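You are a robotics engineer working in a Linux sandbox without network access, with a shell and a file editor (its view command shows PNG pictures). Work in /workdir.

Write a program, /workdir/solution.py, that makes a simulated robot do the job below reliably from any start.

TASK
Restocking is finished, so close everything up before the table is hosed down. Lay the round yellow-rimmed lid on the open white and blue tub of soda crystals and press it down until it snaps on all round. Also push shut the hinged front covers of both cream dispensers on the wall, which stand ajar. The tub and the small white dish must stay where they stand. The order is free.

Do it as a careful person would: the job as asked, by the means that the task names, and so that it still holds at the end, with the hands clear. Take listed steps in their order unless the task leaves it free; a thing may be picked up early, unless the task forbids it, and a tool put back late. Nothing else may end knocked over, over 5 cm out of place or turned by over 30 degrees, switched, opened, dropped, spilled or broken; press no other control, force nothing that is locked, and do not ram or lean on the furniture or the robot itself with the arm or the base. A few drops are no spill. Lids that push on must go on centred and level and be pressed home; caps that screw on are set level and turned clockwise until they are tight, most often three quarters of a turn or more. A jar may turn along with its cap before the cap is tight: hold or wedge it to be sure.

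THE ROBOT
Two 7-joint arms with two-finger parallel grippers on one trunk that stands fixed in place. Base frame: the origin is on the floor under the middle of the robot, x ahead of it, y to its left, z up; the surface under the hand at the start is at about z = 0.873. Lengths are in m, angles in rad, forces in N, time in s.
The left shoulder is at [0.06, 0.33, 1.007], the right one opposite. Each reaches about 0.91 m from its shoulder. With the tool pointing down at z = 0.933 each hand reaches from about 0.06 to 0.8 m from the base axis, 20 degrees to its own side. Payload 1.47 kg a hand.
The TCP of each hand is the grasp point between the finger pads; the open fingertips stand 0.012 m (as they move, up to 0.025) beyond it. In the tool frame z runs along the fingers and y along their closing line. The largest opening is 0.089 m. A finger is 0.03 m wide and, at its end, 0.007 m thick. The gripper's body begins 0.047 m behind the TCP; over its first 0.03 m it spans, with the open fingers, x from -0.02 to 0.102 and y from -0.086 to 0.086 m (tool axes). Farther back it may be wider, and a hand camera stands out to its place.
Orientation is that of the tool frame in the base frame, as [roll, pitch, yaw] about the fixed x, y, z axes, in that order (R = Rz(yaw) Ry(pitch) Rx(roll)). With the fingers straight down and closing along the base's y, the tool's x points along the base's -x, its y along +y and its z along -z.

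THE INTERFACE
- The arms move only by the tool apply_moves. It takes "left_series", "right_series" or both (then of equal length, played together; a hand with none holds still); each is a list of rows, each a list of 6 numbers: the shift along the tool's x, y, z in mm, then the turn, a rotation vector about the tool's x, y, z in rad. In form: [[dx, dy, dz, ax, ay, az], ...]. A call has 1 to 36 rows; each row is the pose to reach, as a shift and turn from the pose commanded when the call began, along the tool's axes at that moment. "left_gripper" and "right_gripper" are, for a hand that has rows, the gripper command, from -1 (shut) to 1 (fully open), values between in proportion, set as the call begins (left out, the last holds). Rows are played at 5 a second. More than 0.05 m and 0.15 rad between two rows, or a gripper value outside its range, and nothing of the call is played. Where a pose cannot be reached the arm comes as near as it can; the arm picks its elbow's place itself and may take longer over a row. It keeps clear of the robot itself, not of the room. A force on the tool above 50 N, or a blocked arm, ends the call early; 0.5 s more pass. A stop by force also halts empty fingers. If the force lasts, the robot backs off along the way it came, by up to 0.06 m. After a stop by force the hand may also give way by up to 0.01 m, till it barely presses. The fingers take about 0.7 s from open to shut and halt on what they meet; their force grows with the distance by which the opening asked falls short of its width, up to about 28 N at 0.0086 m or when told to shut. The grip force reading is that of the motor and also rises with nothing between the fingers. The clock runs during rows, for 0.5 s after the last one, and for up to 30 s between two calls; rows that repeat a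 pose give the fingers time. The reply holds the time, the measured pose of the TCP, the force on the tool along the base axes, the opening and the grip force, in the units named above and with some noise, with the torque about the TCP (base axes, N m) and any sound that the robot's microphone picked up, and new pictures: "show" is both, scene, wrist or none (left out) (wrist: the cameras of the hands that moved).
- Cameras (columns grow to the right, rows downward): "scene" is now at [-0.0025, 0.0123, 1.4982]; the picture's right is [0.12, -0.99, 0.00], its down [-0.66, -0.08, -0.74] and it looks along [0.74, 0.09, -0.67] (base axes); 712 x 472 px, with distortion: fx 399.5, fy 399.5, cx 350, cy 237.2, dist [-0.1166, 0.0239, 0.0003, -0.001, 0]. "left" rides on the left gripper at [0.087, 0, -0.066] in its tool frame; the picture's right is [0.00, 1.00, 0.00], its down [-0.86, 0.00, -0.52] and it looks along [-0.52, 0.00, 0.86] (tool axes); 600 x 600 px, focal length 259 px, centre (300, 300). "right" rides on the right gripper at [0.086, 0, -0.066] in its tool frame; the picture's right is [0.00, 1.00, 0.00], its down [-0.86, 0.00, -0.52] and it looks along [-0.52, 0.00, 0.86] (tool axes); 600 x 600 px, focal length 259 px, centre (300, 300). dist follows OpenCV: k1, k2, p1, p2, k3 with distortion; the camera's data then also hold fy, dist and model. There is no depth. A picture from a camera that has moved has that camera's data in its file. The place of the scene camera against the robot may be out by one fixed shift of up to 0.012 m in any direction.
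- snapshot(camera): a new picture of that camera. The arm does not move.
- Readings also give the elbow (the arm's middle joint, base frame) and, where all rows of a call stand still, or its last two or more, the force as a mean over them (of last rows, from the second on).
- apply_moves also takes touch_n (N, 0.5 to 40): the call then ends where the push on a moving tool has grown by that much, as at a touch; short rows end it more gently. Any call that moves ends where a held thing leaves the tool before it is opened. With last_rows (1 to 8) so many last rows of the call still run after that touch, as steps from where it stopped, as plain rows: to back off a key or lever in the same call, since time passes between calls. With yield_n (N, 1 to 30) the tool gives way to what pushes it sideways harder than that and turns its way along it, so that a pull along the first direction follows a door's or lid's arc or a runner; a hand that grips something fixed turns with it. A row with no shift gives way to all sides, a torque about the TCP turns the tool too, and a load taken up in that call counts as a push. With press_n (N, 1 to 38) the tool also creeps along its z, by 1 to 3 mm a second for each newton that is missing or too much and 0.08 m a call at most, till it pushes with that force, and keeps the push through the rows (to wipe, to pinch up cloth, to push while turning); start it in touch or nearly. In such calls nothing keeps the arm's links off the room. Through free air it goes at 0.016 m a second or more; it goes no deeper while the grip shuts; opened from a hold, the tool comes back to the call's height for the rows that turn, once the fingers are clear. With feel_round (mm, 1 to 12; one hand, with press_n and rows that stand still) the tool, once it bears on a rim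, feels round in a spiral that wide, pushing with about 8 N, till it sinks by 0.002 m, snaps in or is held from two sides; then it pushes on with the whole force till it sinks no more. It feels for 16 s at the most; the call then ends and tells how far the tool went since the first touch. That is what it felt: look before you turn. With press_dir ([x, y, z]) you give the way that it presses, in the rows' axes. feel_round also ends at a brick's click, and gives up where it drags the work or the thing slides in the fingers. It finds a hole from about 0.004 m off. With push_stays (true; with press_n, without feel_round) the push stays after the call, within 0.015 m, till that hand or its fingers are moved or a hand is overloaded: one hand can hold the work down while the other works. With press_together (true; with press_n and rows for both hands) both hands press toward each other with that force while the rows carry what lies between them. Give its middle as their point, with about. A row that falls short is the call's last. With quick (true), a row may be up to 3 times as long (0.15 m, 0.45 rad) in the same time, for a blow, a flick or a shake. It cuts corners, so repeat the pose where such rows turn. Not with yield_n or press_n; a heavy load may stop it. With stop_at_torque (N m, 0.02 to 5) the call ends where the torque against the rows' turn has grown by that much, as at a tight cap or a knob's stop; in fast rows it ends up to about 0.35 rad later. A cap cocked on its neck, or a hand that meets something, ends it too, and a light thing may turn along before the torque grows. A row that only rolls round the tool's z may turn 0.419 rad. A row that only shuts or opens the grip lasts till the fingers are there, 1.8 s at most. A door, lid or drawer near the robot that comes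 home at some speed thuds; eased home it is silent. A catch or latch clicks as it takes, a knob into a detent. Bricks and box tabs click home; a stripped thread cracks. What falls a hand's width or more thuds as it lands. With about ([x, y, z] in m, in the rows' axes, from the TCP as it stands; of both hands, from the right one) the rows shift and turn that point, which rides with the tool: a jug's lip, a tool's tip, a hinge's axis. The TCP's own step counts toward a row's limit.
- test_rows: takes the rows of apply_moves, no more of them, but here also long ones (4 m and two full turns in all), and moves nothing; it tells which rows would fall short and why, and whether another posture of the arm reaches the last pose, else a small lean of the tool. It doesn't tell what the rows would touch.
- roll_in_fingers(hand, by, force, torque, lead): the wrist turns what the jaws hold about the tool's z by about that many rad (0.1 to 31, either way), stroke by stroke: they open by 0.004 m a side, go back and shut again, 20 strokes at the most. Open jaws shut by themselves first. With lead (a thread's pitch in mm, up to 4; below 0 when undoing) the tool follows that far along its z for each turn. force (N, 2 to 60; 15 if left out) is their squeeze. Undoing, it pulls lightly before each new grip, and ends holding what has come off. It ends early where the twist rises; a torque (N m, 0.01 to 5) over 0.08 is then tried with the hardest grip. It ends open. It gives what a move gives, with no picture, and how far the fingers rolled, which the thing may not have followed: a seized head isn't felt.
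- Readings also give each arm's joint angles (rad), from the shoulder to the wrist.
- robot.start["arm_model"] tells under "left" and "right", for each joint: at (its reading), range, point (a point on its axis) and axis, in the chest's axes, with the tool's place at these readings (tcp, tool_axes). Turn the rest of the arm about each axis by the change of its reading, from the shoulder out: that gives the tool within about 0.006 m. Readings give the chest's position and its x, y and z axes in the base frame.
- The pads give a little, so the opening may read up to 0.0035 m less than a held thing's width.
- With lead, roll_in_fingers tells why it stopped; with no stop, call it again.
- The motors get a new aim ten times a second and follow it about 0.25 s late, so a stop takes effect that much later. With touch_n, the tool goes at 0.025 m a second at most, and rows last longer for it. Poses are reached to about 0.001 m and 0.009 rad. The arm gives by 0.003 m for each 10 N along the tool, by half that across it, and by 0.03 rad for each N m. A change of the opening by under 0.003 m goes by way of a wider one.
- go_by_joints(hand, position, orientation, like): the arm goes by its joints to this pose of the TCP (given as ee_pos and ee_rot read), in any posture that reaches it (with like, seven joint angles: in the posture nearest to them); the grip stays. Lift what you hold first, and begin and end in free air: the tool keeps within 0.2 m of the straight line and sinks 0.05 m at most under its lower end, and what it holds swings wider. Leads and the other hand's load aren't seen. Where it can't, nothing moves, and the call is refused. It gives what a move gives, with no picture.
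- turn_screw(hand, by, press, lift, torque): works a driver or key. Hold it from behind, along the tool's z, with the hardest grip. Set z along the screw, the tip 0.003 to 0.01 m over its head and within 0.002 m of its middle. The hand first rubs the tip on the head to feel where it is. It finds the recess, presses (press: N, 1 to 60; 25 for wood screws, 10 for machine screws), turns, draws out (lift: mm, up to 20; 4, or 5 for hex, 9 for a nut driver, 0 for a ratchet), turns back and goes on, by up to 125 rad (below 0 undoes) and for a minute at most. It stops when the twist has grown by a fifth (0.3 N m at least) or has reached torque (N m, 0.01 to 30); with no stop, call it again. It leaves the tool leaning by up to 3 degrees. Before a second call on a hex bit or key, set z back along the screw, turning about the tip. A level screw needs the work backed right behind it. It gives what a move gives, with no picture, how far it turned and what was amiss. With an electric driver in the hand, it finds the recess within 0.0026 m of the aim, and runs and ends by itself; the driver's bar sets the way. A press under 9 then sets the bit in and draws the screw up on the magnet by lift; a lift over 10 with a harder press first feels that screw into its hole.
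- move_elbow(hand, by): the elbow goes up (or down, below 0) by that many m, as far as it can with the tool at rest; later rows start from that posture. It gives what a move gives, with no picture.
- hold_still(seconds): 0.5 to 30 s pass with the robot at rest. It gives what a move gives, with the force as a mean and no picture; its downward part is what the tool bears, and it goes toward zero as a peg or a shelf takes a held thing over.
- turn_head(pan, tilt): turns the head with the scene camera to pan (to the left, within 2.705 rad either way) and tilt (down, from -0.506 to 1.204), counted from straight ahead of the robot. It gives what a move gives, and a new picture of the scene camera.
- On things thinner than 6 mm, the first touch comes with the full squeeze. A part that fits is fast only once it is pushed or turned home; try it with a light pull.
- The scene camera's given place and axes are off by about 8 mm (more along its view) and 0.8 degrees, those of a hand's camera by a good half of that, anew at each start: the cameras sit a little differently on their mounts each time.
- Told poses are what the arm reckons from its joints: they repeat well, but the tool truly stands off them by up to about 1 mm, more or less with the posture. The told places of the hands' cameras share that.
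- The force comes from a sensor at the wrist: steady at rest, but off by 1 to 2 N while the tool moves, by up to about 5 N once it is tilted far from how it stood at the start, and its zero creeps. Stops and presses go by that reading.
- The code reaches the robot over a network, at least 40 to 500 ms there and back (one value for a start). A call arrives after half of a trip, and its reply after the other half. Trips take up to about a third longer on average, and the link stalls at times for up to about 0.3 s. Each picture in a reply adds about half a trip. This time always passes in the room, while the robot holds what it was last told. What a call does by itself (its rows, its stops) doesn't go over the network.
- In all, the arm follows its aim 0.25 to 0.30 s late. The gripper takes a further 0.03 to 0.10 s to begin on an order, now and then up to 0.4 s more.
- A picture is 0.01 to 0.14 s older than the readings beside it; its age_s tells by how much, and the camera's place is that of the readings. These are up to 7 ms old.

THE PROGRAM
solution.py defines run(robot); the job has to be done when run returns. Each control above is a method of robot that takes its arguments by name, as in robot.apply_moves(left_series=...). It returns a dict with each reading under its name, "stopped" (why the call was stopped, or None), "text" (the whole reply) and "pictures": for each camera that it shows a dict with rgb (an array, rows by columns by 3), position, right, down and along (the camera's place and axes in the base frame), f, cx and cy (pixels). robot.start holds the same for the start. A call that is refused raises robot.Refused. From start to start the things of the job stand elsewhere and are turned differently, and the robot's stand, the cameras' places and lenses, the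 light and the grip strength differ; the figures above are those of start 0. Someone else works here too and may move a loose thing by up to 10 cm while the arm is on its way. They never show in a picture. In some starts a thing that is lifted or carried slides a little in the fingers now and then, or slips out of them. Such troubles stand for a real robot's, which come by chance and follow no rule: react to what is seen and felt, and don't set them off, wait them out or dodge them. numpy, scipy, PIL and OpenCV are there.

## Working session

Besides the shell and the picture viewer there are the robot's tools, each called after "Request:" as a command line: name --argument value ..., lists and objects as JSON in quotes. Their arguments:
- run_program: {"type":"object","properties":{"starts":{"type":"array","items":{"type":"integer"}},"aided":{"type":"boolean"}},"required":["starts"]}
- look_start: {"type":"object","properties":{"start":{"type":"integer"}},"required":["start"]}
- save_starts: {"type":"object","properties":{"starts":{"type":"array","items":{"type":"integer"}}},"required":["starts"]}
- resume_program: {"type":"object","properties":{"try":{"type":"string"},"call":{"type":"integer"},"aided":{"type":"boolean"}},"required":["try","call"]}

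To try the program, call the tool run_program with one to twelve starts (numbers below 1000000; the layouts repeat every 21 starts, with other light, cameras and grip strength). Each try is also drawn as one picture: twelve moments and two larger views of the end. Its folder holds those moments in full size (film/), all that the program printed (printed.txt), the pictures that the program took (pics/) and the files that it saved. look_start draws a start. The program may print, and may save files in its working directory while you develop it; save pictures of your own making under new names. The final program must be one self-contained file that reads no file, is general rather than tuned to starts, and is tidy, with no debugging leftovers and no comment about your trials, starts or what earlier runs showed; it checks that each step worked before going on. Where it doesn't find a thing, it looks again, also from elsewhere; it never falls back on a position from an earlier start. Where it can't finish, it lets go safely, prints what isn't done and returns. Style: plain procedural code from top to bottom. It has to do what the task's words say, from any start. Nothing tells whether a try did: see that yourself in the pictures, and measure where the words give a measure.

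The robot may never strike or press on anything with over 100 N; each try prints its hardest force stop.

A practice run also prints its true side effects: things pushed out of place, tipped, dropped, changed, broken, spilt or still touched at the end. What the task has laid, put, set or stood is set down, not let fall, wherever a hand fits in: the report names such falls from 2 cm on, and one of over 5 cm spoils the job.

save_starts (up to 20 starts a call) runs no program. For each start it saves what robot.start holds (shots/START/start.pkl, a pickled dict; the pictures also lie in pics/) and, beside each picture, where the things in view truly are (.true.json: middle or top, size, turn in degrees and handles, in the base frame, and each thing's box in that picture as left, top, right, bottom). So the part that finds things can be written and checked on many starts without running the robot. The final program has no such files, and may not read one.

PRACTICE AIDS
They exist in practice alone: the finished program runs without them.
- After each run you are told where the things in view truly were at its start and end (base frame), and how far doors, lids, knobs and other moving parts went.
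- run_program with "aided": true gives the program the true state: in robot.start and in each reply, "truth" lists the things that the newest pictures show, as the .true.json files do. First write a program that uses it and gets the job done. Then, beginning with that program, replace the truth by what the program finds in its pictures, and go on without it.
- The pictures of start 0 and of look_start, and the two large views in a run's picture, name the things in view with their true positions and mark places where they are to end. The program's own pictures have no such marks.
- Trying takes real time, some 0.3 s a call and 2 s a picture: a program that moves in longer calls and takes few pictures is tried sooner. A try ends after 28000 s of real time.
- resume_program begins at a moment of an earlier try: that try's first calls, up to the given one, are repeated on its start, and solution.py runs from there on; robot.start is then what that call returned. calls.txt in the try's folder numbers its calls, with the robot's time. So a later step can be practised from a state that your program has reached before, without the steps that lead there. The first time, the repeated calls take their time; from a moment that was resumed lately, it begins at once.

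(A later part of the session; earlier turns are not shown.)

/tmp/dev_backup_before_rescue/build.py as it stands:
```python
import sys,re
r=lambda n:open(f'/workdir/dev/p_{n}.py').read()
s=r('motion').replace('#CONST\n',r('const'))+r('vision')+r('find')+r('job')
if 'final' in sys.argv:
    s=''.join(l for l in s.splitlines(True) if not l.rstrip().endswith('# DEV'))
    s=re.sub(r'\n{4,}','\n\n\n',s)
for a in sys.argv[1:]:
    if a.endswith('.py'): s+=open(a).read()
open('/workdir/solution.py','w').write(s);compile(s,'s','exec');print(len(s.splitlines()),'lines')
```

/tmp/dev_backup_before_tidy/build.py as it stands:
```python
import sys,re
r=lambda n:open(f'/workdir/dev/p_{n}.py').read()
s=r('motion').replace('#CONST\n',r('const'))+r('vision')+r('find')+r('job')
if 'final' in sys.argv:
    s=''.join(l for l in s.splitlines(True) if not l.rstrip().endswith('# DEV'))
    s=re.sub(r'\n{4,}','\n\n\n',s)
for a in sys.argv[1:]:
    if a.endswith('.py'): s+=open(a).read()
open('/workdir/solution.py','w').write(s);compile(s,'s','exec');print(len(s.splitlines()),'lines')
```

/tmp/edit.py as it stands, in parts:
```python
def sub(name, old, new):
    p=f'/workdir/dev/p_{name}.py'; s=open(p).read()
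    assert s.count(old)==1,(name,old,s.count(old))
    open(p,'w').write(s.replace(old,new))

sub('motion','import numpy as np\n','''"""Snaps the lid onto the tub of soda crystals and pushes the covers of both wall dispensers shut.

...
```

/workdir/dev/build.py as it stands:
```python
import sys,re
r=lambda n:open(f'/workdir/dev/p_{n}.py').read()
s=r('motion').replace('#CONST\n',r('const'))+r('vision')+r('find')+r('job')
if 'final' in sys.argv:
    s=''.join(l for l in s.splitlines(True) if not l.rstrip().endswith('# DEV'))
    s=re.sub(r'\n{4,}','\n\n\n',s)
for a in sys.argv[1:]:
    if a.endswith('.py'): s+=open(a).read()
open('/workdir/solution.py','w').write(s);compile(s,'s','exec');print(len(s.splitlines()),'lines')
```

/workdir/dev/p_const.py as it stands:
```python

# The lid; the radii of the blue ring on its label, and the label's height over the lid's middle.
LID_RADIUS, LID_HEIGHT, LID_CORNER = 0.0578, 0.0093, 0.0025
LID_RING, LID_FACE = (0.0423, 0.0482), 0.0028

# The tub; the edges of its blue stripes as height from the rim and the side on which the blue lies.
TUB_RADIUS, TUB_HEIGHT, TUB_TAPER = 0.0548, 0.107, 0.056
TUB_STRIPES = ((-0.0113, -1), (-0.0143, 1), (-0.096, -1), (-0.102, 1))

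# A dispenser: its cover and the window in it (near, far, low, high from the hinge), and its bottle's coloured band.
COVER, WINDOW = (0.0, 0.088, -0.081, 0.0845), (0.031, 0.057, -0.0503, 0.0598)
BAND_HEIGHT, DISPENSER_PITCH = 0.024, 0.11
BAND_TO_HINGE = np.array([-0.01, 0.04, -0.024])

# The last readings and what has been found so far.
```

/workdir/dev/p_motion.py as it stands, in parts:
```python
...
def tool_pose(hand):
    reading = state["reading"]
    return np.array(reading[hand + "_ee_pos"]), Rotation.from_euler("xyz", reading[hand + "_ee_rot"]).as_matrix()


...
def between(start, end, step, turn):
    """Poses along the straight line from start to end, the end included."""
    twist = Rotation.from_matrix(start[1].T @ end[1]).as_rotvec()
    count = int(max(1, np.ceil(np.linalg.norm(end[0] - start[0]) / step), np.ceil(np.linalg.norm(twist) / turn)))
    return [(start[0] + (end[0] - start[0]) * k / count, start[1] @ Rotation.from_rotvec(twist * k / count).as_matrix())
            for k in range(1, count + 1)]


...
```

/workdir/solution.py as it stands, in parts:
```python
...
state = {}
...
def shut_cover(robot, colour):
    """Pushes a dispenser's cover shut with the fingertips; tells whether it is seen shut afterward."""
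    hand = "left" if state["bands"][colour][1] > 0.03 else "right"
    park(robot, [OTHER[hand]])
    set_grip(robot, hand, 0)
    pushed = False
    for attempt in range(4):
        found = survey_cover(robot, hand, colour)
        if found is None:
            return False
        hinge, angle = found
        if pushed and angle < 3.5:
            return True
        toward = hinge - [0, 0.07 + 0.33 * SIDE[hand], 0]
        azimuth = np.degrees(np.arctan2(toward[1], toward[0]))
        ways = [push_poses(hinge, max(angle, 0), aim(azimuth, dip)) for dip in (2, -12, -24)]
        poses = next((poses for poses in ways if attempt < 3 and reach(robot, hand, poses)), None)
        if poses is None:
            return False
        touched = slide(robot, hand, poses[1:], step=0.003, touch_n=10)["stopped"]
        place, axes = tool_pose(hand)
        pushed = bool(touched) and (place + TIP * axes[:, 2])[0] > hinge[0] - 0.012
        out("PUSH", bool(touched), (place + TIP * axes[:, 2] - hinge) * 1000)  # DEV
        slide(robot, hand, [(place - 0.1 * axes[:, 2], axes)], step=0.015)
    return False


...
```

View /tmp/end018.png

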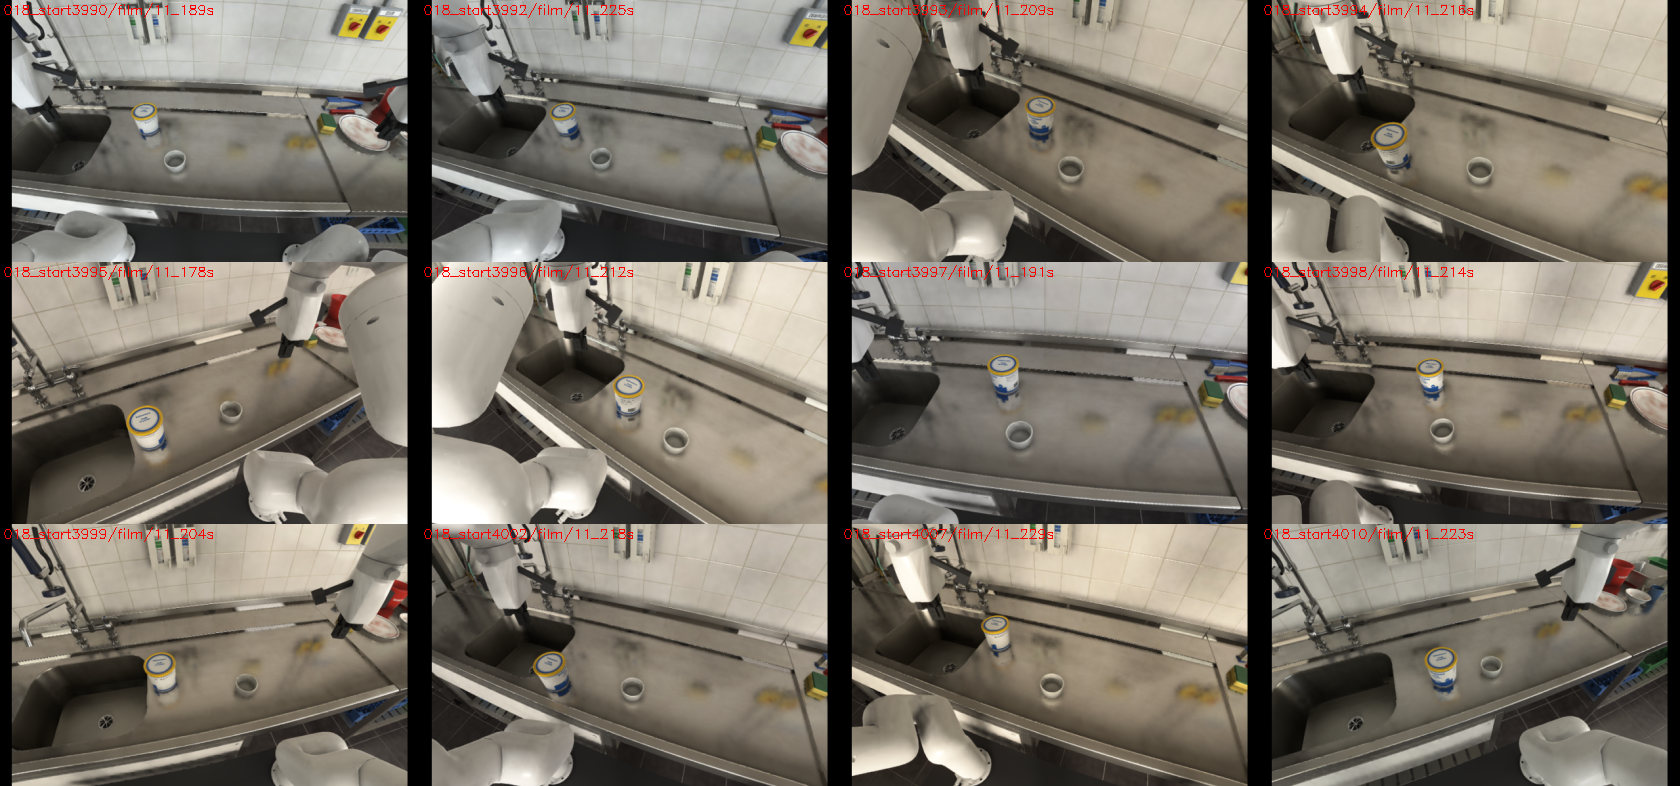

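```bash
cd /workdir && grep -n "thud\|PUSH\|^cover" runs/018_start3992/log.txt runs/018_start3999/log.txt | cut -c1-330; grep -n "" runs/018_start3999/calls.txt | tail -28 | head -24 | tr '\n' ';'
```

```text
runs/018_start3992/log.txt:99:cover [0.86   0.4946 1.2509] 44.3 0.75 [(40, 0.69), (34, 0.67), (39, 0.71), (44, 0.75)]
runs/018_start3992/log.txt:101:  . 179.8 apply l [0.8332, 0.4225, 1.252] [0.64, 0.73, -1.11, 1.23, 2.21, 0.25, -1.57] F [-2.1, 0.2, 0.1] w 0.0 heard: thud
runs/018_start3992/log.txt:103:PUSH True [ -2.965  -69.5943   0.3129]
runs/018_start3992/log.txt:108:cover [0.8591 0.4958 1.2507] -0.3 0.84 [(0, 0.84), (1, 0.83), (3, 0.75), (10, 0.64)]
runs/018_start3992/log.txt:114:cover [0.8617 0.3829 1.2506] 46.8 0.8 [(47, 0.8), (48, 0.75), (44, 0.6), (38, 0.65)]
runs/018_start3992/log.txt:119:PUSH True [ -4.5035 -69.477    0.4814]
runs/018_start3992/log.txt:125:cover [0.8587 0.3858 1.2504] -1.3 0.88 [(-1, 0.88), (1, 0.86), (5, 0.77), (9, 0.75)]
runs/018_start3999/log.txt:91:cover [0.8566 0.0501 1.2504] 38.3 0.86 [(38, 0.85), (44, 0.75), (43, 0.73), (38, 0.86)]
runs/018_start3999/log.txt:93:  . 169.4 apply r [0.8334, -0.0266, 1.2527] [0.25, 0.76, 0.01, 0.87, -1.33, -0.1, 1.32] F [-3.7, 0.0, 0.0] w 0.0 heard: thud stopped in row 36 (right hand): the force on the tool changed by as much as was asked; the commanded pose now lies on the row's li
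runs/018_start3999/log.txt:94:PUSH True [ -0.6994 -68.3439   1.5538]
runs/018_start3999/log.txt:99:cover [0.8604 0.0469 1.25  ] 0.3 0.86 [(0, 0.86), (2, 0.79), (4, 0.78), (6, 0.79)]
runs/018_start3999/log.txt:104:cover [ 0.8628 -0.0662  1.2501] 47.9 0.87 [(48, 0.87), (48, 0.85), (42, 0.69), (39, 0.63)]
runs/018_start3999/log.txt:106:  . 190.1 apply r [0.8325, -0.1394, 1.2513] [0.11, 0.61, 0.04, 0.94, -2.17, -0.09, 2.15] F [-1.2, 0.3, 0.3] w 0.0 heard: thud
runs/018_start3999/log.txt:108:PUSH True [ -6.7571 -68.2197   0.5873]
runs/018_start3999/log.txt:113:cover [ 0.86   -0.0633  1.2502] -0.2 0.97 [(0, 0.97), (2, 0.96), (4, 0.89), (8, 0.76)]
58:58 139.4 s apply_moves;59:59 141.2 s apply_moves;60:60 142.9 s apply_moves;61:61 145.4 s go_by_joints;62:62 147.1 s hold_still;63:63 147.5 s snapshot;64:64 149.7 s apply_moves;65:65 154.5 s go_by_joints;66:66 156.2 s hold_still;67:67 156.6 s snapshot;68:68 158.3 s apply_moves;69:69 158.6 s snapshot;70:70 161.4 s apply_moves;71:71 169.4 s apply_moves;72:72 171.9 s apply_moves;73:73 174.2 s apply_moves;74:74 174.6 s snapshot;75:75 176.8 s apply_moves;76:76 179.1 s apply_moves;77:77 179.4 s snapshot;78:78 181.9 s apply_moves;79:79 190.1 s apply_moves;80:80 191.5 s apply_moves;81:81 193.9 s apply_moves;
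```

```bash
cd /workdir && cat > dev/h5.py <<'EOF'


def close_tub(robot):
    return None


_slide = slide


def slide(robot, hand, poses, step=0.025, **options):
    if step == 0.003 and options.get("touch_n") == 10:
        r = _slide(robot, hand, poses[:-2], step=step, rest=0, **options)
        if r["stopped"]:
            return r
        for pose in between(tool_pose(hand), poses[-2], 0.004, 1) + between(poses[-2], poses[-1], 0.004, 1):
            r = _slide(robot, hand, [pose], step=0.0005, rest=0, **options)
            if r["stopped"]:
                break
        return r
    return _slide(robot, hand, poses, step=step, **options)
EOF
python dev/build.py dev/h5.py
```

```text
1081 lines
```

Request:
run_program --starts '[9]' --aided true

```text
start 9: the program ran to its end; ended at 102 s after 40 calls; force stops 0; side effects: none; picture: runs/019_start9/film.png
truly, at the start (base frame, m): sanitiser dispenser cover middle [0.825, -0.098, 1.247], turned to 45.0 degrees (shut 0.0, open 110.0); soda crystals tub middle [0.472, 0.057, 0.927], turned 45.0 degrees; soap dispenser cover middle [0.825, 0.012, 1.247], turned to 45.0 degrees (shut 0.0, open 110.0); lid middle [0.37, -0.25, 0.914], turned -90.0 degrees; swing spout middle [0.57, 0.383, 1.192], turned to 0.0 degrees (shut -50.0, open 50.0); ramekin middle [0.37, -0.25, 0.894], turned -90.0 degrees
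truly, at the end (base frame, m): sanitiser dispenser cover middle [0.859, -0.112, 1.247], turned to -0.0 degrees (shut 0.0, open 110.0); soda crystals tub middle [0.472, 0.057, 0.927], turned 45.0 degrees; soap dispenser cover middle [0.859, -0.002, 1.247], turned to -0.0 degrees (shut 0.0, open 110.0); swing spout middle [0.57, 0.383, 1.192], turned to 0.0 degrees (shut -50.0, open 50.0); lid middle [0.37, -0.25, 0.914], turned -90.0 degrees; spray gun middle [0.626, 0.383, 1.42], turned to -0.0 degrees (shut 0.0, open 24.0); spout tap middle [0.669, 0.383, 1.085], turned to 0.0 degrees (shut 0.0, open 90.0)
truly, parts that move: sanitiser dispenser cover turns from 0 (shut) to 110 (open) degrees: 45 at the start, -0 to 45 on the way, -0 at the end; soap dispenser cover turns from 0 (shut) to 110 (open) degrees: 45 at the start, -0 to 45 on the way, -0 at the end; swing spout turns from -50 (shut) to 50 (open) degrees: 0 at the start, 0 to 0 on the way, 0 at the end; spray gun turns from 0 (shut) to 24 (open) degrees: -0 at the start, -0 to -0 on the way, -0 at the end; spout tap turns from 0 (shut) to 90 (open) degrees: 0 at the start, 0 to 0 on the way, 0 at the end; soap dispenser lever turns from 0 (shut) to 14 (open) degrees: -0 at the start, -0 to -0 on the way, -0 at the end; spray trigger turns from 0 (shut) to 22 (open) degrees: -0 at the start, -0 to -0 on the way, -0 at the end; sanitiser dispenser lever turns from 0 (shut) to 14 (open) degrees: -0 at the start, -0 to -0 on the way, -0 at the end
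The lid is snapped on and both covers are shut.
```

```bash
cd /workdir && python dev/build.py final; grep "apply\|PUSH\|^cover" runs/019_start9/log.txt | sed -E 's/\] \[[^]]*\] F/] F/' | cut -c1-170
```

```text
1032 lines
  . 5.4 apply l [0.2693, 0.4197, 1.2199] F [-0.1, -0.2, 0.4] w 0.0888
  . 10.9 apply r [0.2699, -0.4201, 1.22] F [0.0, 0.1, -0.1] w 0.0888
  . 15.2 apply r [0.2699, -0.42, 1.22] F [0.2, 0.1, -0.1] w 0.0
  . 24.1 apply r [0.6845, 0.059, 1.2525] F [-0.4, 0.0, 0.0] w 0.0
cover [0.8586 0.0516 1.2507] 37.8 0.81 [(42, 0.69), (46, 0.67), (38, 0.81), (30, 0.67)]
  . 27.2 apply r [0.7535, 0.0186, 1.2511] F [-0.2, 0.1, -0.1] w 0.0
  . 32.7 apply r [0.8073, -0.0206, 1.2516] F [-0.4, 0.2, -0.1] w 0.0
  . 35.1 apply r [0.8106, -0.0217, 1.2516] F [-0.5, 0.2, 0.1] w 0.0
  . 37.5 apply r [0.8145, -0.0225, 1.2524] F [-0.2, 0.2, 0.2] w 0.0
  . 40.0 apply r [0.8176, -0.0239, 1.2512] F [-0.4, 0.1, -0.1] w 0.0
  . 42.4 apply r [0.8208, -0.0259, 1.2511] F [-0.3, 0.0, 0.0] w 0.0
  . 45.0 apply r [0.8249, -0.0256, 1.2521] F [0.0, -0.2, 0.2] w 0.0
  . 47.5 apply r [0.8289, -0.0248, 1.2511] F [-0.3, 0.0, -0.1] w 0.0
  . 49.9 apply r [0.8325, -0.0259, 1.2513] F [-0.8, 0.5, 0.3] w 0.0
  . 52.3 apply r [0.8328, -0.0254, 1.2521] F [-3.1, 0.2, -0.8] w 0.0 stopped in row 8 (right hand): the force on the tool changed by as much as was asked; the commanded p
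PUSH True [ -3.2426 -68.9      0.6253]
  . 54.7 apply r [0.7389, -0.0597, 1.2549] F [-0.4, 0.5, 0.1] w 0.0
  . 57.1 apply r [0.6907, 0.0583, 1.2508] F [-0.4, -0.5, 1.0] w 0.0
cover [0.8648 0.0476 1.2508] 1.2 0.83 [(3, 0.81), (1, 0.83), (4, 0.8), (8, 0.73)]
  . 59.6 apply r [0.691, 0.0584, 1.2503] F [-0.3, 0.1, 0.2] w 0.0
  . 61.7 apply r [0.6895, -0.0567, 1.2519] F [-0.1, 0.1, 0.3] w 0.0
cover [ 0.8649 -0.0648  1.2508] 48.0 0.8 [(46, 0.72), (48, 0.8), (43, 0.68), (42, 0.73)]
  . 72.3 apply r [0.8124, -0.1341, 1.252] F [-0.3, 0.4, 0.1] w 0.0
  . 74.8 apply r [0.8155, -0.1352, 1.2519] F [-0.3, 0.1, 0.3] w 0.0
  . 77.5 apply r [0.819, -0.1369, 1.2515] F [-0.5, 0.1, 0.1] w 0.0
  . 79.9 apply r [0.8229, -0.1373, 1.2512] F [-0.2, 0.2, 0.1] w 0.0
  . 82.4 apply r [0.8268, -0.1385, 1.2522] F [-0.3, 0.2, 0.1] w 0.0
  . 84.7 apply r [0.83, -0.1395, 1.2514] F [-0.2, 0.3, 0.1] w 0.0
  . 87.3 apply r [0.8327, -0.1388, 1.2514] F [-4.2, -1.0, -1.3] w 0.0 heard: thud
  . 89.0 apply r [0.8328, -0.1387, 1.2515] F [-6.1, -1.3, -1.9] w 0.0 stopped in row 5 (right hand): the force on the tool changed by as much as was asked; the commanded 
PUSH True [ -8.7303 -68.7316  -0.1887]
  . 91.5 apply r [0.7359, -0.1604, 1.255] F [-0.4, 0.2, 0.2] w 0.0
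  . 93.6 apply r [0.6859, -0.048, 1.2511] F [0.1, -0.2, 0.3] w 0.0
cover [ 0.8625 -0.0618  1.2505] -0.8 0.9 [(-1, 0.9), (1, 0.85), (3, 0.83), (4, 0.73)]
```

```bash
cd /workdir && cat > /tmp/edit3.py <<'EOF'
exec(open('/tmp/edit.py').read().split("sub('motion','import")[0])
sub('job','''        touched = slide(robot, hand, poses[1:], step=0.003, touch_n=10)["stopped"]
''','''        touched = (slide(robot, hand, poses[1:-1], step=0.003, rest=0, touch_n=10)["stopped"]
                   or slide(robot, hand, poses[-1:], step=0.001, touch_n=10)["stopped"])
''')
EOF
python /tmp/edit3.py && python dev/build.py final && sed -n '555,1040p' solution.py
```

```text
1033 lines
def map_room():
    """Boxes that the arms keep out of: what has been found, and the parts of the room that the job gives no view of."""
    lid, tub, bands, table = state["lid"], state["tub"], state["bands"], state["table"]
    boxes = {"table": ([0.15, -2, 0], [2, 2, table]), "trunk": ([-0.3, -0.09, 0], [0.05, 0.09, 1.7])}
    things = [np.array([0.27, 0, 0])]
    for name, place in (("lid", lid), ("tub", tub)):
        if place is not None:
            boxes[name] = (place[:3] - [0.058, 0.058, 0.2], place[:3] + [0.058, 0.058, 0.005])
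            things.append(place[:3])
    wall, left, _ = np.max(things, axis=0) + 0.25
    if bands:
        low, high = np.min(list(bands.values()), axis=0), np.max(list(bands.values()), axis=0)
        boxes["dispensers"] = (low - [0.08, 0.05, 0.12], high + [1, 0.05, 0.2])
        wall, left = high[0] + 0.08, high[1] + 0.29
    boxes.update(wall=([wall, -2, 0], [2, 2, 3]), beside=([0.48, left, 0], [2, 2, 3]))
    state["boxes"] = {name: np.array(box, float) for name, box in boxes.items()}


def note(**found):
    state.update(found)
    map_room()


def look(robot, camera):
    picture = call(robot, "snapshot", camera=camera)["pictures"][camera]
    return make_view(picture, state["mounts"].get(camera, np.zeros(6)))


def set_grip(robot, hand, opening):
    """Sets the opening with the tool at rest; gives the width that the fingers came to."""
    return slide(robot, hand, [tool_pose(hand)], opening=opening, rest=4)[hand + "_grip_width"]


def park(robot, hands=HANDS):
    for hand in hands:
        place, axes = tool_pose(hand)
        if np.linalg.norm(place - rest_pose(hand)[0]) > 0.03 and not reach(robot, hand, [rest_pose(hand)]):
            slide(robot, hand, [(place - 0.05 * axes[:, 2] + 0.05 * UP, axes)], touch_n=15)
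            reach(robot, hand, [rest_pose(hand)])


def search(robot, spot, on_wall=False):
    """Looks round with the head, then with each hand from two places, until the thing is spotted; else None."""
    park(robot)
    for pan in (robot.start["head pan, tilt"][0], 0.55, -0.55, 0.0):
        call(robot, "turn_head", pan=pan, tilt=0.35 if on_wall else 0.8)
        found = spot(make_view(state["reading"]["pictures"]["scene"]))
        if found is not None:
            return found
    for hand in HANDS:
        for y in (0.4 * SIDE[hand], 0.05 * SIDE[hand]):
            if found is None and reach(robot, hand, [(np.array([0.4, y, 1.22]), aim(0, -15 if on_wall else 70))]):
                found = spot(look(robot, hand))
        park(robot)
    return found


def viewpoint(target, axes, distance=0.15):
    """The tool pose with these axes from which the hand's camera sees the target clear of the fingers."""
    return target[:3] - axes @ [0.04, 0, distance], axes


def calibrate(robot, hand):
    """Finds how the hand's camera sits on its mount, from sightings of the lid with the hand turned different ways."""
    side, lid, rows, sums = SIDE[hand], state["lid"], [], []
    park(robot, [OTHER[hand]])
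    for azimuth, dip, roll, distance in ((-90, 90, 0, 0.19), (0, 90, 0, 0.12), (-60, 45, -70, 0.13), (0, 50, 0, 0.15)):
        if not reach(robot, hand, [viewpoint(lid, aim(side * azimuth, dip, side * roll), distance)]):
            continue
        view = look(robot, hand)
        lid = spot_lid(view, lid)
        if lid is None or (rows and np.linalg.norm(lid[:3] - sums[-1]) > 0.03):
            return False
        note(lid=lid)
        place, axes = view["told"]
        rows.append(np.hstack([np.eye(3), -axes, -np.cross(axes.T, lid[:3] - place).T]))
        sums.append(lid[:3])
    if len(rows) < 3:
        return False
    rows, sums = np.vstack(rows), np.concatenate(sums)
    prior = np.diag([0, 0, 0, 0.1, 0.1, 0.1, 0.1, 0.1, 0.1])
    values = np.linalg.lstsq(np.vstack([rows, prior]), np.r_[sums, np.zeros(9)], rcond=None)[0]
    if np.abs(rows @ values - sums).max() > 0.003:
        return False
    state["mounts"][hand] = values[3:]
    note(lid=np.r_[values[:3], lid[3:]])
    return True


def pinch_poses(lid, azimuth, roll):
    """Above, before and at the lid's near edge with one finger over it and one under, then lifting it level."""
    toward, tilt = heading(azimuth), Rotation.align_vectors([normal_of(lid)], [UP])[0].as_matrix()
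    lean = np.degrees(np.arcsin(-(tilt @ toward)[2]))
    dip = max(22 - lean, 0)
    axes = tilt @ aim(azimuth, dip, roll)
    edge = lid[:3] - tilt @ (0.059 * toward + 0.0045 * UP)
    place = edge + (0.010 - TIP) * axes[:, 2] + 0.0075 * tilt @ aim(azimuth, dip)[:, 0]
    near = ("table", "lid")
    return [(place - 0.04 * toward + 0.12 * UP, axes, "lid"),
            (place - 0.03 * tilt @ toward, axes, *near),
            (place, axes, *near),
            (place + 0.03 * UP, aim(azimuth, 10 + max(lean, 0), roll), *near),
            (place + 0.11 * UP, aim(azimuth, 5, roll), *near)]


def lay_poses(tub, azimuth, roll, held=None):
    """Over the tub, down with the lid's far skirt beyond the rim, back till that hooks, fingers out, and away.

    held is the lid's middle and normal in the tool's frame."""
    toward, axes = heading(azimuth), aim(azimuth, 10, roll)
    wanted = aim(azimuth, 10)[:, 0]
    middle, normal = held or (np.array([0, 0, 0.072]), axes.T @ wanted)
    axes = Rotation.align_vectors([wanted], [axes @ normal])[0].as_matrix() @ axes
    place = tub + 0.0097 * UP - axes @ middle
    ways = ((0.006, 0.035), (0.006, 0), (0.0, 0), (0.0, 0.002), (-0.03, 0.002), (-0.08, 0.1))
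    return [(place + ahead * toward + up * UP, axes, "tub", "lid") for ahead, up in ways]


def plan_carry(robot):
    """The hand, its azimuths at the lid and at the tub, and its roll, by which the whole carry goes best; or None."""
    lid, tub, best = state["lid"], state["tub"], (0, None)
    azimuths = ((90, 90), (90, 75), (105, 105), (75, 75), (105, 90), (90, 60), (75, 60), (60, 60), (120, 105))
    for hand in ("right", "left"):
        side = SIDE[hand]
        park(robot, [OTHER[hand]])
        for pick, lay in azimuths:
            plan = (hand, -side * pick, -side * lay, -side * 90)
            options = postures(hand, pinch_poses(lid, plan[1], plan[3]) + lay_poses(tub, *plan[2:]))
            if options and options[0][1] > best[0]:
                best = (options[0][1], plan)
            if best[0] > 0.4:
                break
        if best[0] > 0.1:
            break
    return best[1]


def holds_lid(hand):
    return 0.005 < state["reading"][hand + "_grip_width"] < 0.017


def pick_lid(robot, hand, azimuth, lay_azimuth, roll):
    """Pinches the lid's edge where it overhangs and lifts it; tells whether the fingers hold it."""
    poses = pinch_poses(state["lid"], azimuth, roll)
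    if not reach(robot, hand, poses + lay_poses(state["tub"], lay_azimuth, roll)):
        return False
    set_grip(robot, hand, 0.022)
    for stage, leeway in ((0, 0.03), (1, 0.008)):
        slide(robot, hand, [poses[stage]], step=0.015)
        lid = spot_lid(look(robot, hand), state["lid"])
        if lid is None or np.linalg.norm(lid[:3] - state["lid"][:3]) > leeway:
            slide(robot, hand, poses[:1], step=0.015)
            return False
        note(lid=lid)
        poses = pinch_poses(lid, azimuth, roll)
    if not slide(robot, hand, poses[1:3], step=0.005, touch_n=10)["stopped"]:
        set_grip(robot, hand, 0)
        if holds_lid(hand):
            slide(robot, hand, poses[3:4], step=0.005)
        if holds_lid(hand):
            slide(robot, hand, poses[4:], step=0.01)
    if holds_lid(hand):
        return True
    withdraw(robot, hand, azimuth)
    return False


def withdraw(robot, hand, azimuth):
    """Opens a little, draws the fingers back off the lid's edge and rises."""
    set_grip(robot, hand, 0.02)
    place, axes = tool_pose(hand)
    back = place - 0.03 * heading(azimuth)
    slide(robot, hand, [(back, axes)], step=0.005)
    slide(robot, hand, [(np.r_[back[:2], max(back[2], state["table"] + 0.2)], axes)])


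def sight_held(view, hand, guess):
    """The middle and the normal of the held lid in the tool's frame, from its edge-on outline; or None."""
    place, axes = tool_pose(hand)
    tries = []
    for lean in (0, -0.07, 0.07):
        middle, normal = Rotation.from_rotvec([lean, 0, 0]).apply(guess) @ axes.T
        pose = np.r_[place + middle, Rotation.align_vectors([normal], [UP])[0].as_rotvec()]
        tries.append(fit(view, lid_outline, pose, [0.005] * 3 + [0.03, 0.03, 0.001], (20, 12, 8, 4, 2, 2)))
    pose, share = max(tries, key=lambda found: found[1])
    return (axes.T @ (pose[:3] - place), axes.T @ normal_of(pose)) if share > 0.4 else None


def lay_lid(robot, hand, azimuth, roll):
    """Carries the lid over the tub, hooks its far skirt over the rim and lets it down; tells whether it got there."""
    held = (np.array([0, 0, 0.072]), aim(0, 0, roll).T @ UP)
    for _ in range(6):
        poses = lay_poses(state["tub"], azimuth, roll, held)
        slide(robot, hand, poses[:1], step=0.012)
        if not holds_lid(hand):
            return False
        view = look(robot, hand)
        tub, held = spot_tub(view, state["tub"]), sight_held(view, hand, held) or held
        if tub is None:
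            tub = spot_tub(look(robot, "scene"))
            note(tub=state["tub"] if tub is None else np.r_[tub[:2], state["tub"][2]])
            continue
        note(tub=tub, table=tub[2] - TUB_HEIGHT)
        poses = lay_poses(tub, azimuth, roll, held)
        if np.linalg.norm(poses[0][0] - tool_pose(hand)[0]) > 0.005:
            continue
        slide(robot, hand, poses[:2], step=0.004, touch_n=7)
        if holds_lid(hand) and tool_pose(hand)[0][2] < poses[1][0][2] + 0.004:
            slide(robot, hand, poses[2:3], step=0.002)
            slide(robot, hand, poses[3:4], opening=0.015, rest=3)
            slide(robot, hand, poses[4:5], step=0.003)
            slide(robot, hand, poses[5:])
            note(lid=level(tub))
            return True
    return False


def put_back(robot, hand, azimuth, roll):
    """Lays a lid that could not be brought onto the tub back where it was picked up."""
    poses = pinch_poses(state["lid"], azimuth, roll)
    slide(robot, hand, [poses[4]], step=0.012)
    slide(robot, hand, [poses[3], poses[2]], step=0.005, touch_n=7)
    withdraw(robot, hand, azimuth)


def squeeze_poses(hand, azimuth, route):
    """For each place of the lid on the route, the pose with the lower finger's end a little short of its skirt."""
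    axes = aim(azimuth, 60, -90 * SIDE[hand])
    offset = 0.015 * aim(azimuth, 60)[:, 0] - TIP * axes[:, 2] - (LID_RADIUS + 0.008) * heading(azimuth)
    return [(place + offset, axes, "lid", "table") for place in route]


def plan_squeeze(route):
    """The right hand's azimuth for a squeeze across the lid that misses the dish, with the poses and postures."""
    for azimuth in sorted(range(0, 180, 10), key=lambda azimuth: abs(azimuth - 90)):
        fingers = route[1] + np.outer([-0.16, -0.11, -0.065, 0.065, 0.11, 0.16], heading(azimuth))
        askew = abs(normal_of(state["lid"]) @ heading(azimuth)) > 0.05
        if askew or np.linalg.norm(fingers - route[-1], axis=1).min() < 0.078:
            continue
        poses = {hand: squeeze_poses(hand, azimuth + 180 * (hand == "left"), route) for hand in HANDS}
        options = {hand: postures(hand, poses[hand]) for hand in HANDS}
        if all(options.values()):
            return azimuth, poses, options
    return None


def restore_lid(robot, perch):
    """Squeezes a fallen lid between both hands and sets it back on the dish, where its edge can be pinched."""
    lid, height = state["lid"][:3], state["table"] + TUB_HEIGHT + 0.025
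    over_lid, over_perch = np.r_[lid[:2], height], np.r_[perch[:2], height]
    route = np.array([over_lid, lid, over_lid, over_perch, perch + 0.002 * UP])
    park(robot)
    plan = plan_squeeze(route)
    if plan is None:
        return
    azimuth, poses, options = plan
    for hand in HANDS:
        set_grip(robot, hand, 0.03)
        if not any(swing(robot, hand, q, poses[hand][0]) for q, _ in options[hand]):
            return
    seen = spot_lid(look(robot, next(iter(state["mounts"]))), state["lid"])
    if seen is None or np.linalg.norm(seen[:3] - lid) > 0.005:
        return
    inward = np.outer([-1, 1], heading(azimuth))
    if not any(slide(robot, hand, poses[hand][1:2], step=0.005, touch_n=8)["stopped"] for hand in HANDS):
        shift_both(robot, 0.008 * inward)
        for shift in [0 * UP, *np.diff(route[1:], axis=0)]:
            (left, _), (right, axes) = tool_pose("left"), tool_pose("right")
            middle = axes.T @ ((left + right) / 2 - right + (lid - poses["right"][1][0]) * UP)
            if (np.linalg.norm(left - right) < 1.5 * LID_RADIUS
                    or not shift_both(robot, [shift, shift], press_together=True, press_n=12, about=middle.tolist())):
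                break
    shift_both(robot, -0.015 * inward)
    shift_both(robot, [0.1 * UP, 0.1 * UP])


def carry_lid(robot):
    """Brings the lid from where it lies onto the tub; tells whether it lies there now."""
    from_afar = state["lid"][:3]
    if not any(calibrate(robot, hand) for hand in (HANDS if from_afar[1] > 0.25 else HANDS[::-1])):
        return False
    head_error = from_afar - state["lid"][:3]
    if np.linalg.norm(head_error) > 0.05:
        return False
    note(tub=state["tub"] - head_error)
    if state["lid"][2] < state["table"] + 0.033 or tilt_of(state["lid"]) > 10:
        restore_lid(robot, state["perch"] - head_error)
        return False
    state["perch"] = from_afar
    plan = plan_carry(robot)
    if plan is None:
        return False
    hand, pick, lay, roll = plan
    park(robot, [OTHER[hand]])
    if not ((hand in state["mounts"] or calibrate(robot, hand)) and pick_lid(robot, hand, pick, lay, roll)):
        return False
    if lay_lid(robot, hand, lay, roll):
        return True
    if holds_lid(hand):
        put_back(robot, hand, pick, roll)
    return False


def inspect(robot, hand):
    """Measures the lid on the tub, and the tub under it, from aslant; tells whether both were seen."""
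    side = SIDE[hand]
    for azimuth, dip, roll in ((-75, 35, -90), (-45, 40, -60), (0, 45, 0)):
        axes = aim(side * azimuth, dip, side * roll)
        if not reach(robot, hand, [viewpoint(state["lid"][:3] - 0.02 * UP, axes, 0.17)]):
            continue
        view = look(robot, hand)
        lid = spot_lid(view, state["lid"])
        if lid is None or abs(lid[2] - state["tub"][2]) > 0.025:
            continue
        tries = [fit_tub(view, np.r_[guess[:2], state["tub"][2]], lidded=True) for guess in (state["tub"], lid)]
        tub, share = max(tries, key=lambda found: found[1])
        if share > 0.45:
            note(lid=lid, tub=tub)
            return True
    return False


def seated():
    offset = state["lid"][:3] - state["tub"]
    return tilt_of(state["lid"]) < 1.8 and np.hypot(*offset[:2]) < 0.003 and offset[2] < 0.0035


def nudge_lid(robot, hand):
    """Pushes the edge where the lid overhangs toward the tub's middle, with the side of the shut, upright fingers."""
    lid, tub = state["lid"], state["tub"]
    outward = unit((lid[:3] - tub + 0.03 * normal_of(lid)) * [1, 1, 0])
    height = lid[2] - LID_RADIUS * (normal_of(lid) @ outward) - 0.003 + TIP
    start, end = (np.r_[middle[:2], height] + (LID_RADIUS + FINGER_WIDTH / 2 + gap) * outward
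                  for middle, gap in ((lid, 0.008), (tub, 0)))
    for sign in sorted((1, -1), key=lambda sign: -sign * outward @ tool_pose(hand)[1][:, 0]):
        poses = [(place, frame(-UP, sign * outward), "lid", "tub") for place in (start + 0.06 * UP, start, end)]
        if reach(robot, hand, poses):
            set_grip(robot, hand, 0)
            if not slide(robot, hand, poses[1:2], step=0.005, touch_n=6)["stopped"]:
                slide(robot, hand, poses[2:], step=0.0015, touch_n=8)
            slide(robot, hand, [poses[1], poses[0]], step=0.01)
            return


def press_lid(robot, hand, force):
    """Presses the lid's middle and four places round it with the shut fingers; tells whether it lay evenly deep."""
    top = state["lid"][:3] + (LID_HEIGHT / 2 + TIP + 0.005) * UP
    places = [top] + [top + 0.036 * heading(90 * k) for k in range(4)]
    for azimuth in (0, 45, 90):
        axes = aim(-SIDE[hand] * azimuth, 90)
        if reach(robot, hand, [(place, axes, "lid", "tub") for place in [top + 0.06 * UP] + places]):
            break
    else:
        return False
    set_grip(robot, hand, 0)
    lid = spot_lid(look(robot, hand), state["lid"])
    if lid is None or np.linalg.norm(lid[:3] - state["lid"][:3]) > 0.006:
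        return False
    heights = []
    for place in places:
        slide(robot, hand, [(place, axes)], step=0.015, rest=0)
        if not slide(robot, hand, [(place - 0.012 * UP, axes)], step=0.001, touch_n=4)["stopped"]:
            break
        slide(robot, hand, [tool_pose(hand)], rest=9, press_n=force)
        heights.append(tool_pose(hand)[0][2])
        slide(robot, hand, [(tool_pose(hand)[0] + (0.012 + 0.0004 * force) * UP, axes)], step=0.005, rest=0)
    slide(robot, hand, [(tool_pose(hand)[0] + 0.05 * UP, axes)])
    return len(heights) == len(places) and np.ptp(heights) < 0.0015


def seat_lid(robot, hand):
    """Nudges the lid that lies on the tub till its skirt has dropped over the rim all round; tells whether it has."""
    park(robot, [OTHER[hand]])
    if hand not in state["mounts"] and not calibrate(robot, hand):
        return False
    for _ in range(3):
        if not inspect(robot, hand):
            return False
        if seated():
            return True
        nudge_lid(robot, hand)
    return inspect(robot, hand) and seated()


def close_tub(robot):
    """Finds the lid anew in each round and takes it on from there; gives what is amiss, or None when it is on."""
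    forces = [26, 36, 36]
    for _ in range(6):
        state["mounts"].clear()
        note(lid=search(robot, spot_lid))
        if state["lid"] is None:
            return "the lid is not on the tub, as it was not found right way up"
        state.setdefault("perch", state["lid"][:3])
        if state["tub"] is None or state["lid"][2] < state["tub"][2] - 0.03:
            note(tub=search(robot, spot_tub))
            if state["tub"] is None:
                return "the open tub was not found"
            if not carry_lid(robot):
                continue
        hand = "left" if state["lid"][1] > 0.1 else "right"
        if not seat_lid(robot, hand):
            continue
        even = press_lid(robot, hand, forces.pop(0))
        if inspect(robot, hand) and seated() and even and state["snapped"]:
            return None
        if not forces:
            return "the lid lies on the tub, but is not heard and felt to have snapped on all round"
    return "the lid could not be seated on the tub"


def push_poses(hinge, angle, axes):
    """From before the cover's free side along its arc until a little past shut."""
    arc = [(a, 0.004 + a / 5000) for a in np.arange(angle - 10, 4, -10)]
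    ways = [(angle, 0.05), (angle, 0.015), *arc, (0, -0.008)]
    tips = [hinge + 0.07 * heading(-90 - a) + gap * heading(180 - a) for a, gap in ways]
    return [(tip - TIP * axes[:, 2], axes, "dispensers") for tip in tips]


def survey_cover(robot, hand, colour):
    """Looks at a dispenser from the front, from other spots if need be; gives its hinge and its angle, or None."""
    for offset in ((-0.17, 0.01, 0), (-0.17, 0.01, 0), (-0.15, -0.02, -0.01), (-0.2, 0.04, 0.01), (-0.22, -0.04, 0)):
        guess = state["bands"][colour]
        poses = [(guess + BAND_TO_HINGE + offset, aim(-SIDE[hand] * azimuth, -15), "dispensers") for azimuth in (0, 20)]
        if not any(reach(robot, hand, [pose]) for pose in poses):
            continue
        view = look(robot, hand)
        band = spot_band(view, colour, guess)
        if band is None:
            continue
        note(bands={name: place + band - guess for name, place in state["bands"].items()})
        if np.linalg.norm(band - guess) < 0.025:
            found = spot_cover(view, band + BAND_TO_HINGE, (0.009, 0.024, 0.002))
            if found is not None:
                return found
    return None


def shut_cover(robot, colour):
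    """Pushes a dispenser's cover shut with the fingertips; tells whether it is seen shut afterward."""
    hand = "left" if state["bands"][colour][1] > 0.03 else "right"
    park(robot, [OTHER[hand]])
    set_grip(robot, hand, 0)
    pushed = False
    for attempt in range(4):
        found = survey_cover(robot, hand, colour)
        if found is None:
            return False
        hinge, angle = found
        if pushed and angle < 3.5:
            return True
        toward = hinge - [0, 0.07 + 0.33 * SIDE[hand], 0]
        azimuth = np.degrees(np.arctan2(toward[1], toward[0]))
        ways = [push_poses(hinge, max(angle, 0), aim(azimuth, dip)) for dip in (2, -12, -24)]
        poses = next((poses for poses in ways if attempt < 3 and reach(robot, hand, poses)), None)
        if poses is None:
            return False
        touched = (slide(robot, hand, poses[1:-1], step=0.003, rest=0, touch_n=10)["stopped"]
                   or slide(robot, hand, poses[-1:], step=0.001, touch_n=10)["stopped"])
        place, axes = tool_pose(hand)
        pushed = bool(touched) and (place + TIP * axes[:, 2])[0] > hinge[0] - 0.012
        slide(robot, hand, [(place - 0.1 * axes[:, 2], axes)], step=0.015)
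    return False


def run(robot):
    state.clear()
    note(reading=robot.start, arms=robot.start["arm_model"], chest=np.array(robot.start["chest position"]),
         table=TABLE_Z, lid=None, tub=None, bands=None, mounts={}, snapped=False)
    note(bands=search(robot, spot_dispensers, on_wall=True))
    undone = [close_tub(robot)]
    if state["bands"] is None:
        undone.append("the dispensers were not found")
    else:
        for colour in ("green", "blue"):
            if not shut_cover(robot, colour):
                undone.append(f"the cover of the dispenser with the {colour} label is not seen shut")
    park(robot)
    undone = [words for words in undone if words]
    print("Not done: " + "; ".join(undone) + "." if undone else "The lid is snapped on and both covers are shut.")
```

```bash
cd /workdir && cat > /tmp/edit4.py <<'EOF'
exec(open('/tmp/edit.py').read().split("sub('motion','import")[0])
sub('job','''    """Sets the opening with the tool at rest; gives the width that the fingers came to."""
    return slide(robot, hand, [tool_pose(hand)], opening=opening, rest=4)[hand + "_grip_width"]
''','''    slide(robot, hand, [tool_pose(hand)], opening=opening, rest=4)
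''')
sub('job','"the lid is not on the tub, as it was not found right way up"','"the lid was not found right way up"')
sub('job','''    undone = [close_tub(robot)]
    if state["bands"] is None:
        undone.append("the dispensers were not found")
''','''    amiss = close_tub(robot)
    undone = [f"closing the tub ({amiss})"] if amiss else []
    if state["bands"] is None:
        undone.append("shutting the covers (the dispensers were not found)")
''')
sub('job','''f"the cover of the dispenser with the {colour} label is not seen shut"''','''f"shutting the dispenser with the {colour} label (its cover is not seen and felt shut)"''')
sub('job','''    undone = [words for words in undone if words]
''','')
EOF
python /tmp/edit4.py && grep -n "= set_grip\|if set_grip\|(set_grip" dev/p_job.py; python dev/build.py final && awk 'length>120 {print FNR": "length": "$0}' solution.py; grep -n "out(\|log(\|DEV\|open(\|truth\|print" solution.py; tail -18 solution.py; cp solution.py dev/solution_final1.py; md5sum solution.py
```

```text
1032 lines
1032:    print("Not done: " + "; ".join(undone) + "." if undone else "The lid is snapped on and both covers are shut.")
    return False


def run(robot):
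    state.clear()
    note(reading=robot.start, arms=robot.start["arm_model"], chest=np.array(robot.start["chest position"]),
         table=TABLE_Z, lid=None, tub=None, bands=None, mounts={}, snapped=False)
    note(bands=search(robot, spot_dispensers, on_wall=True))
    amiss = close_tub(robot)
    undone = [f"closing the tub ({amiss})"] if amiss else []
    if state["bands"] is None:
        undone.append("shutting the covers (the dispensers were not found)")
    else:
        for colour in ("green", "blue"):
            if not shut_cover(robot, colour):
                undone.append(f"shutting the dispenser with the {colour} label (its cover is not seen and felt shut)")
    park(robot)
    print("Not done: " + "; ".join(undone) + "." if undone else "The lid is snapped on and both covers are shut.")
23b63f08856756e9368f75b878c2de7c  solution.py
```

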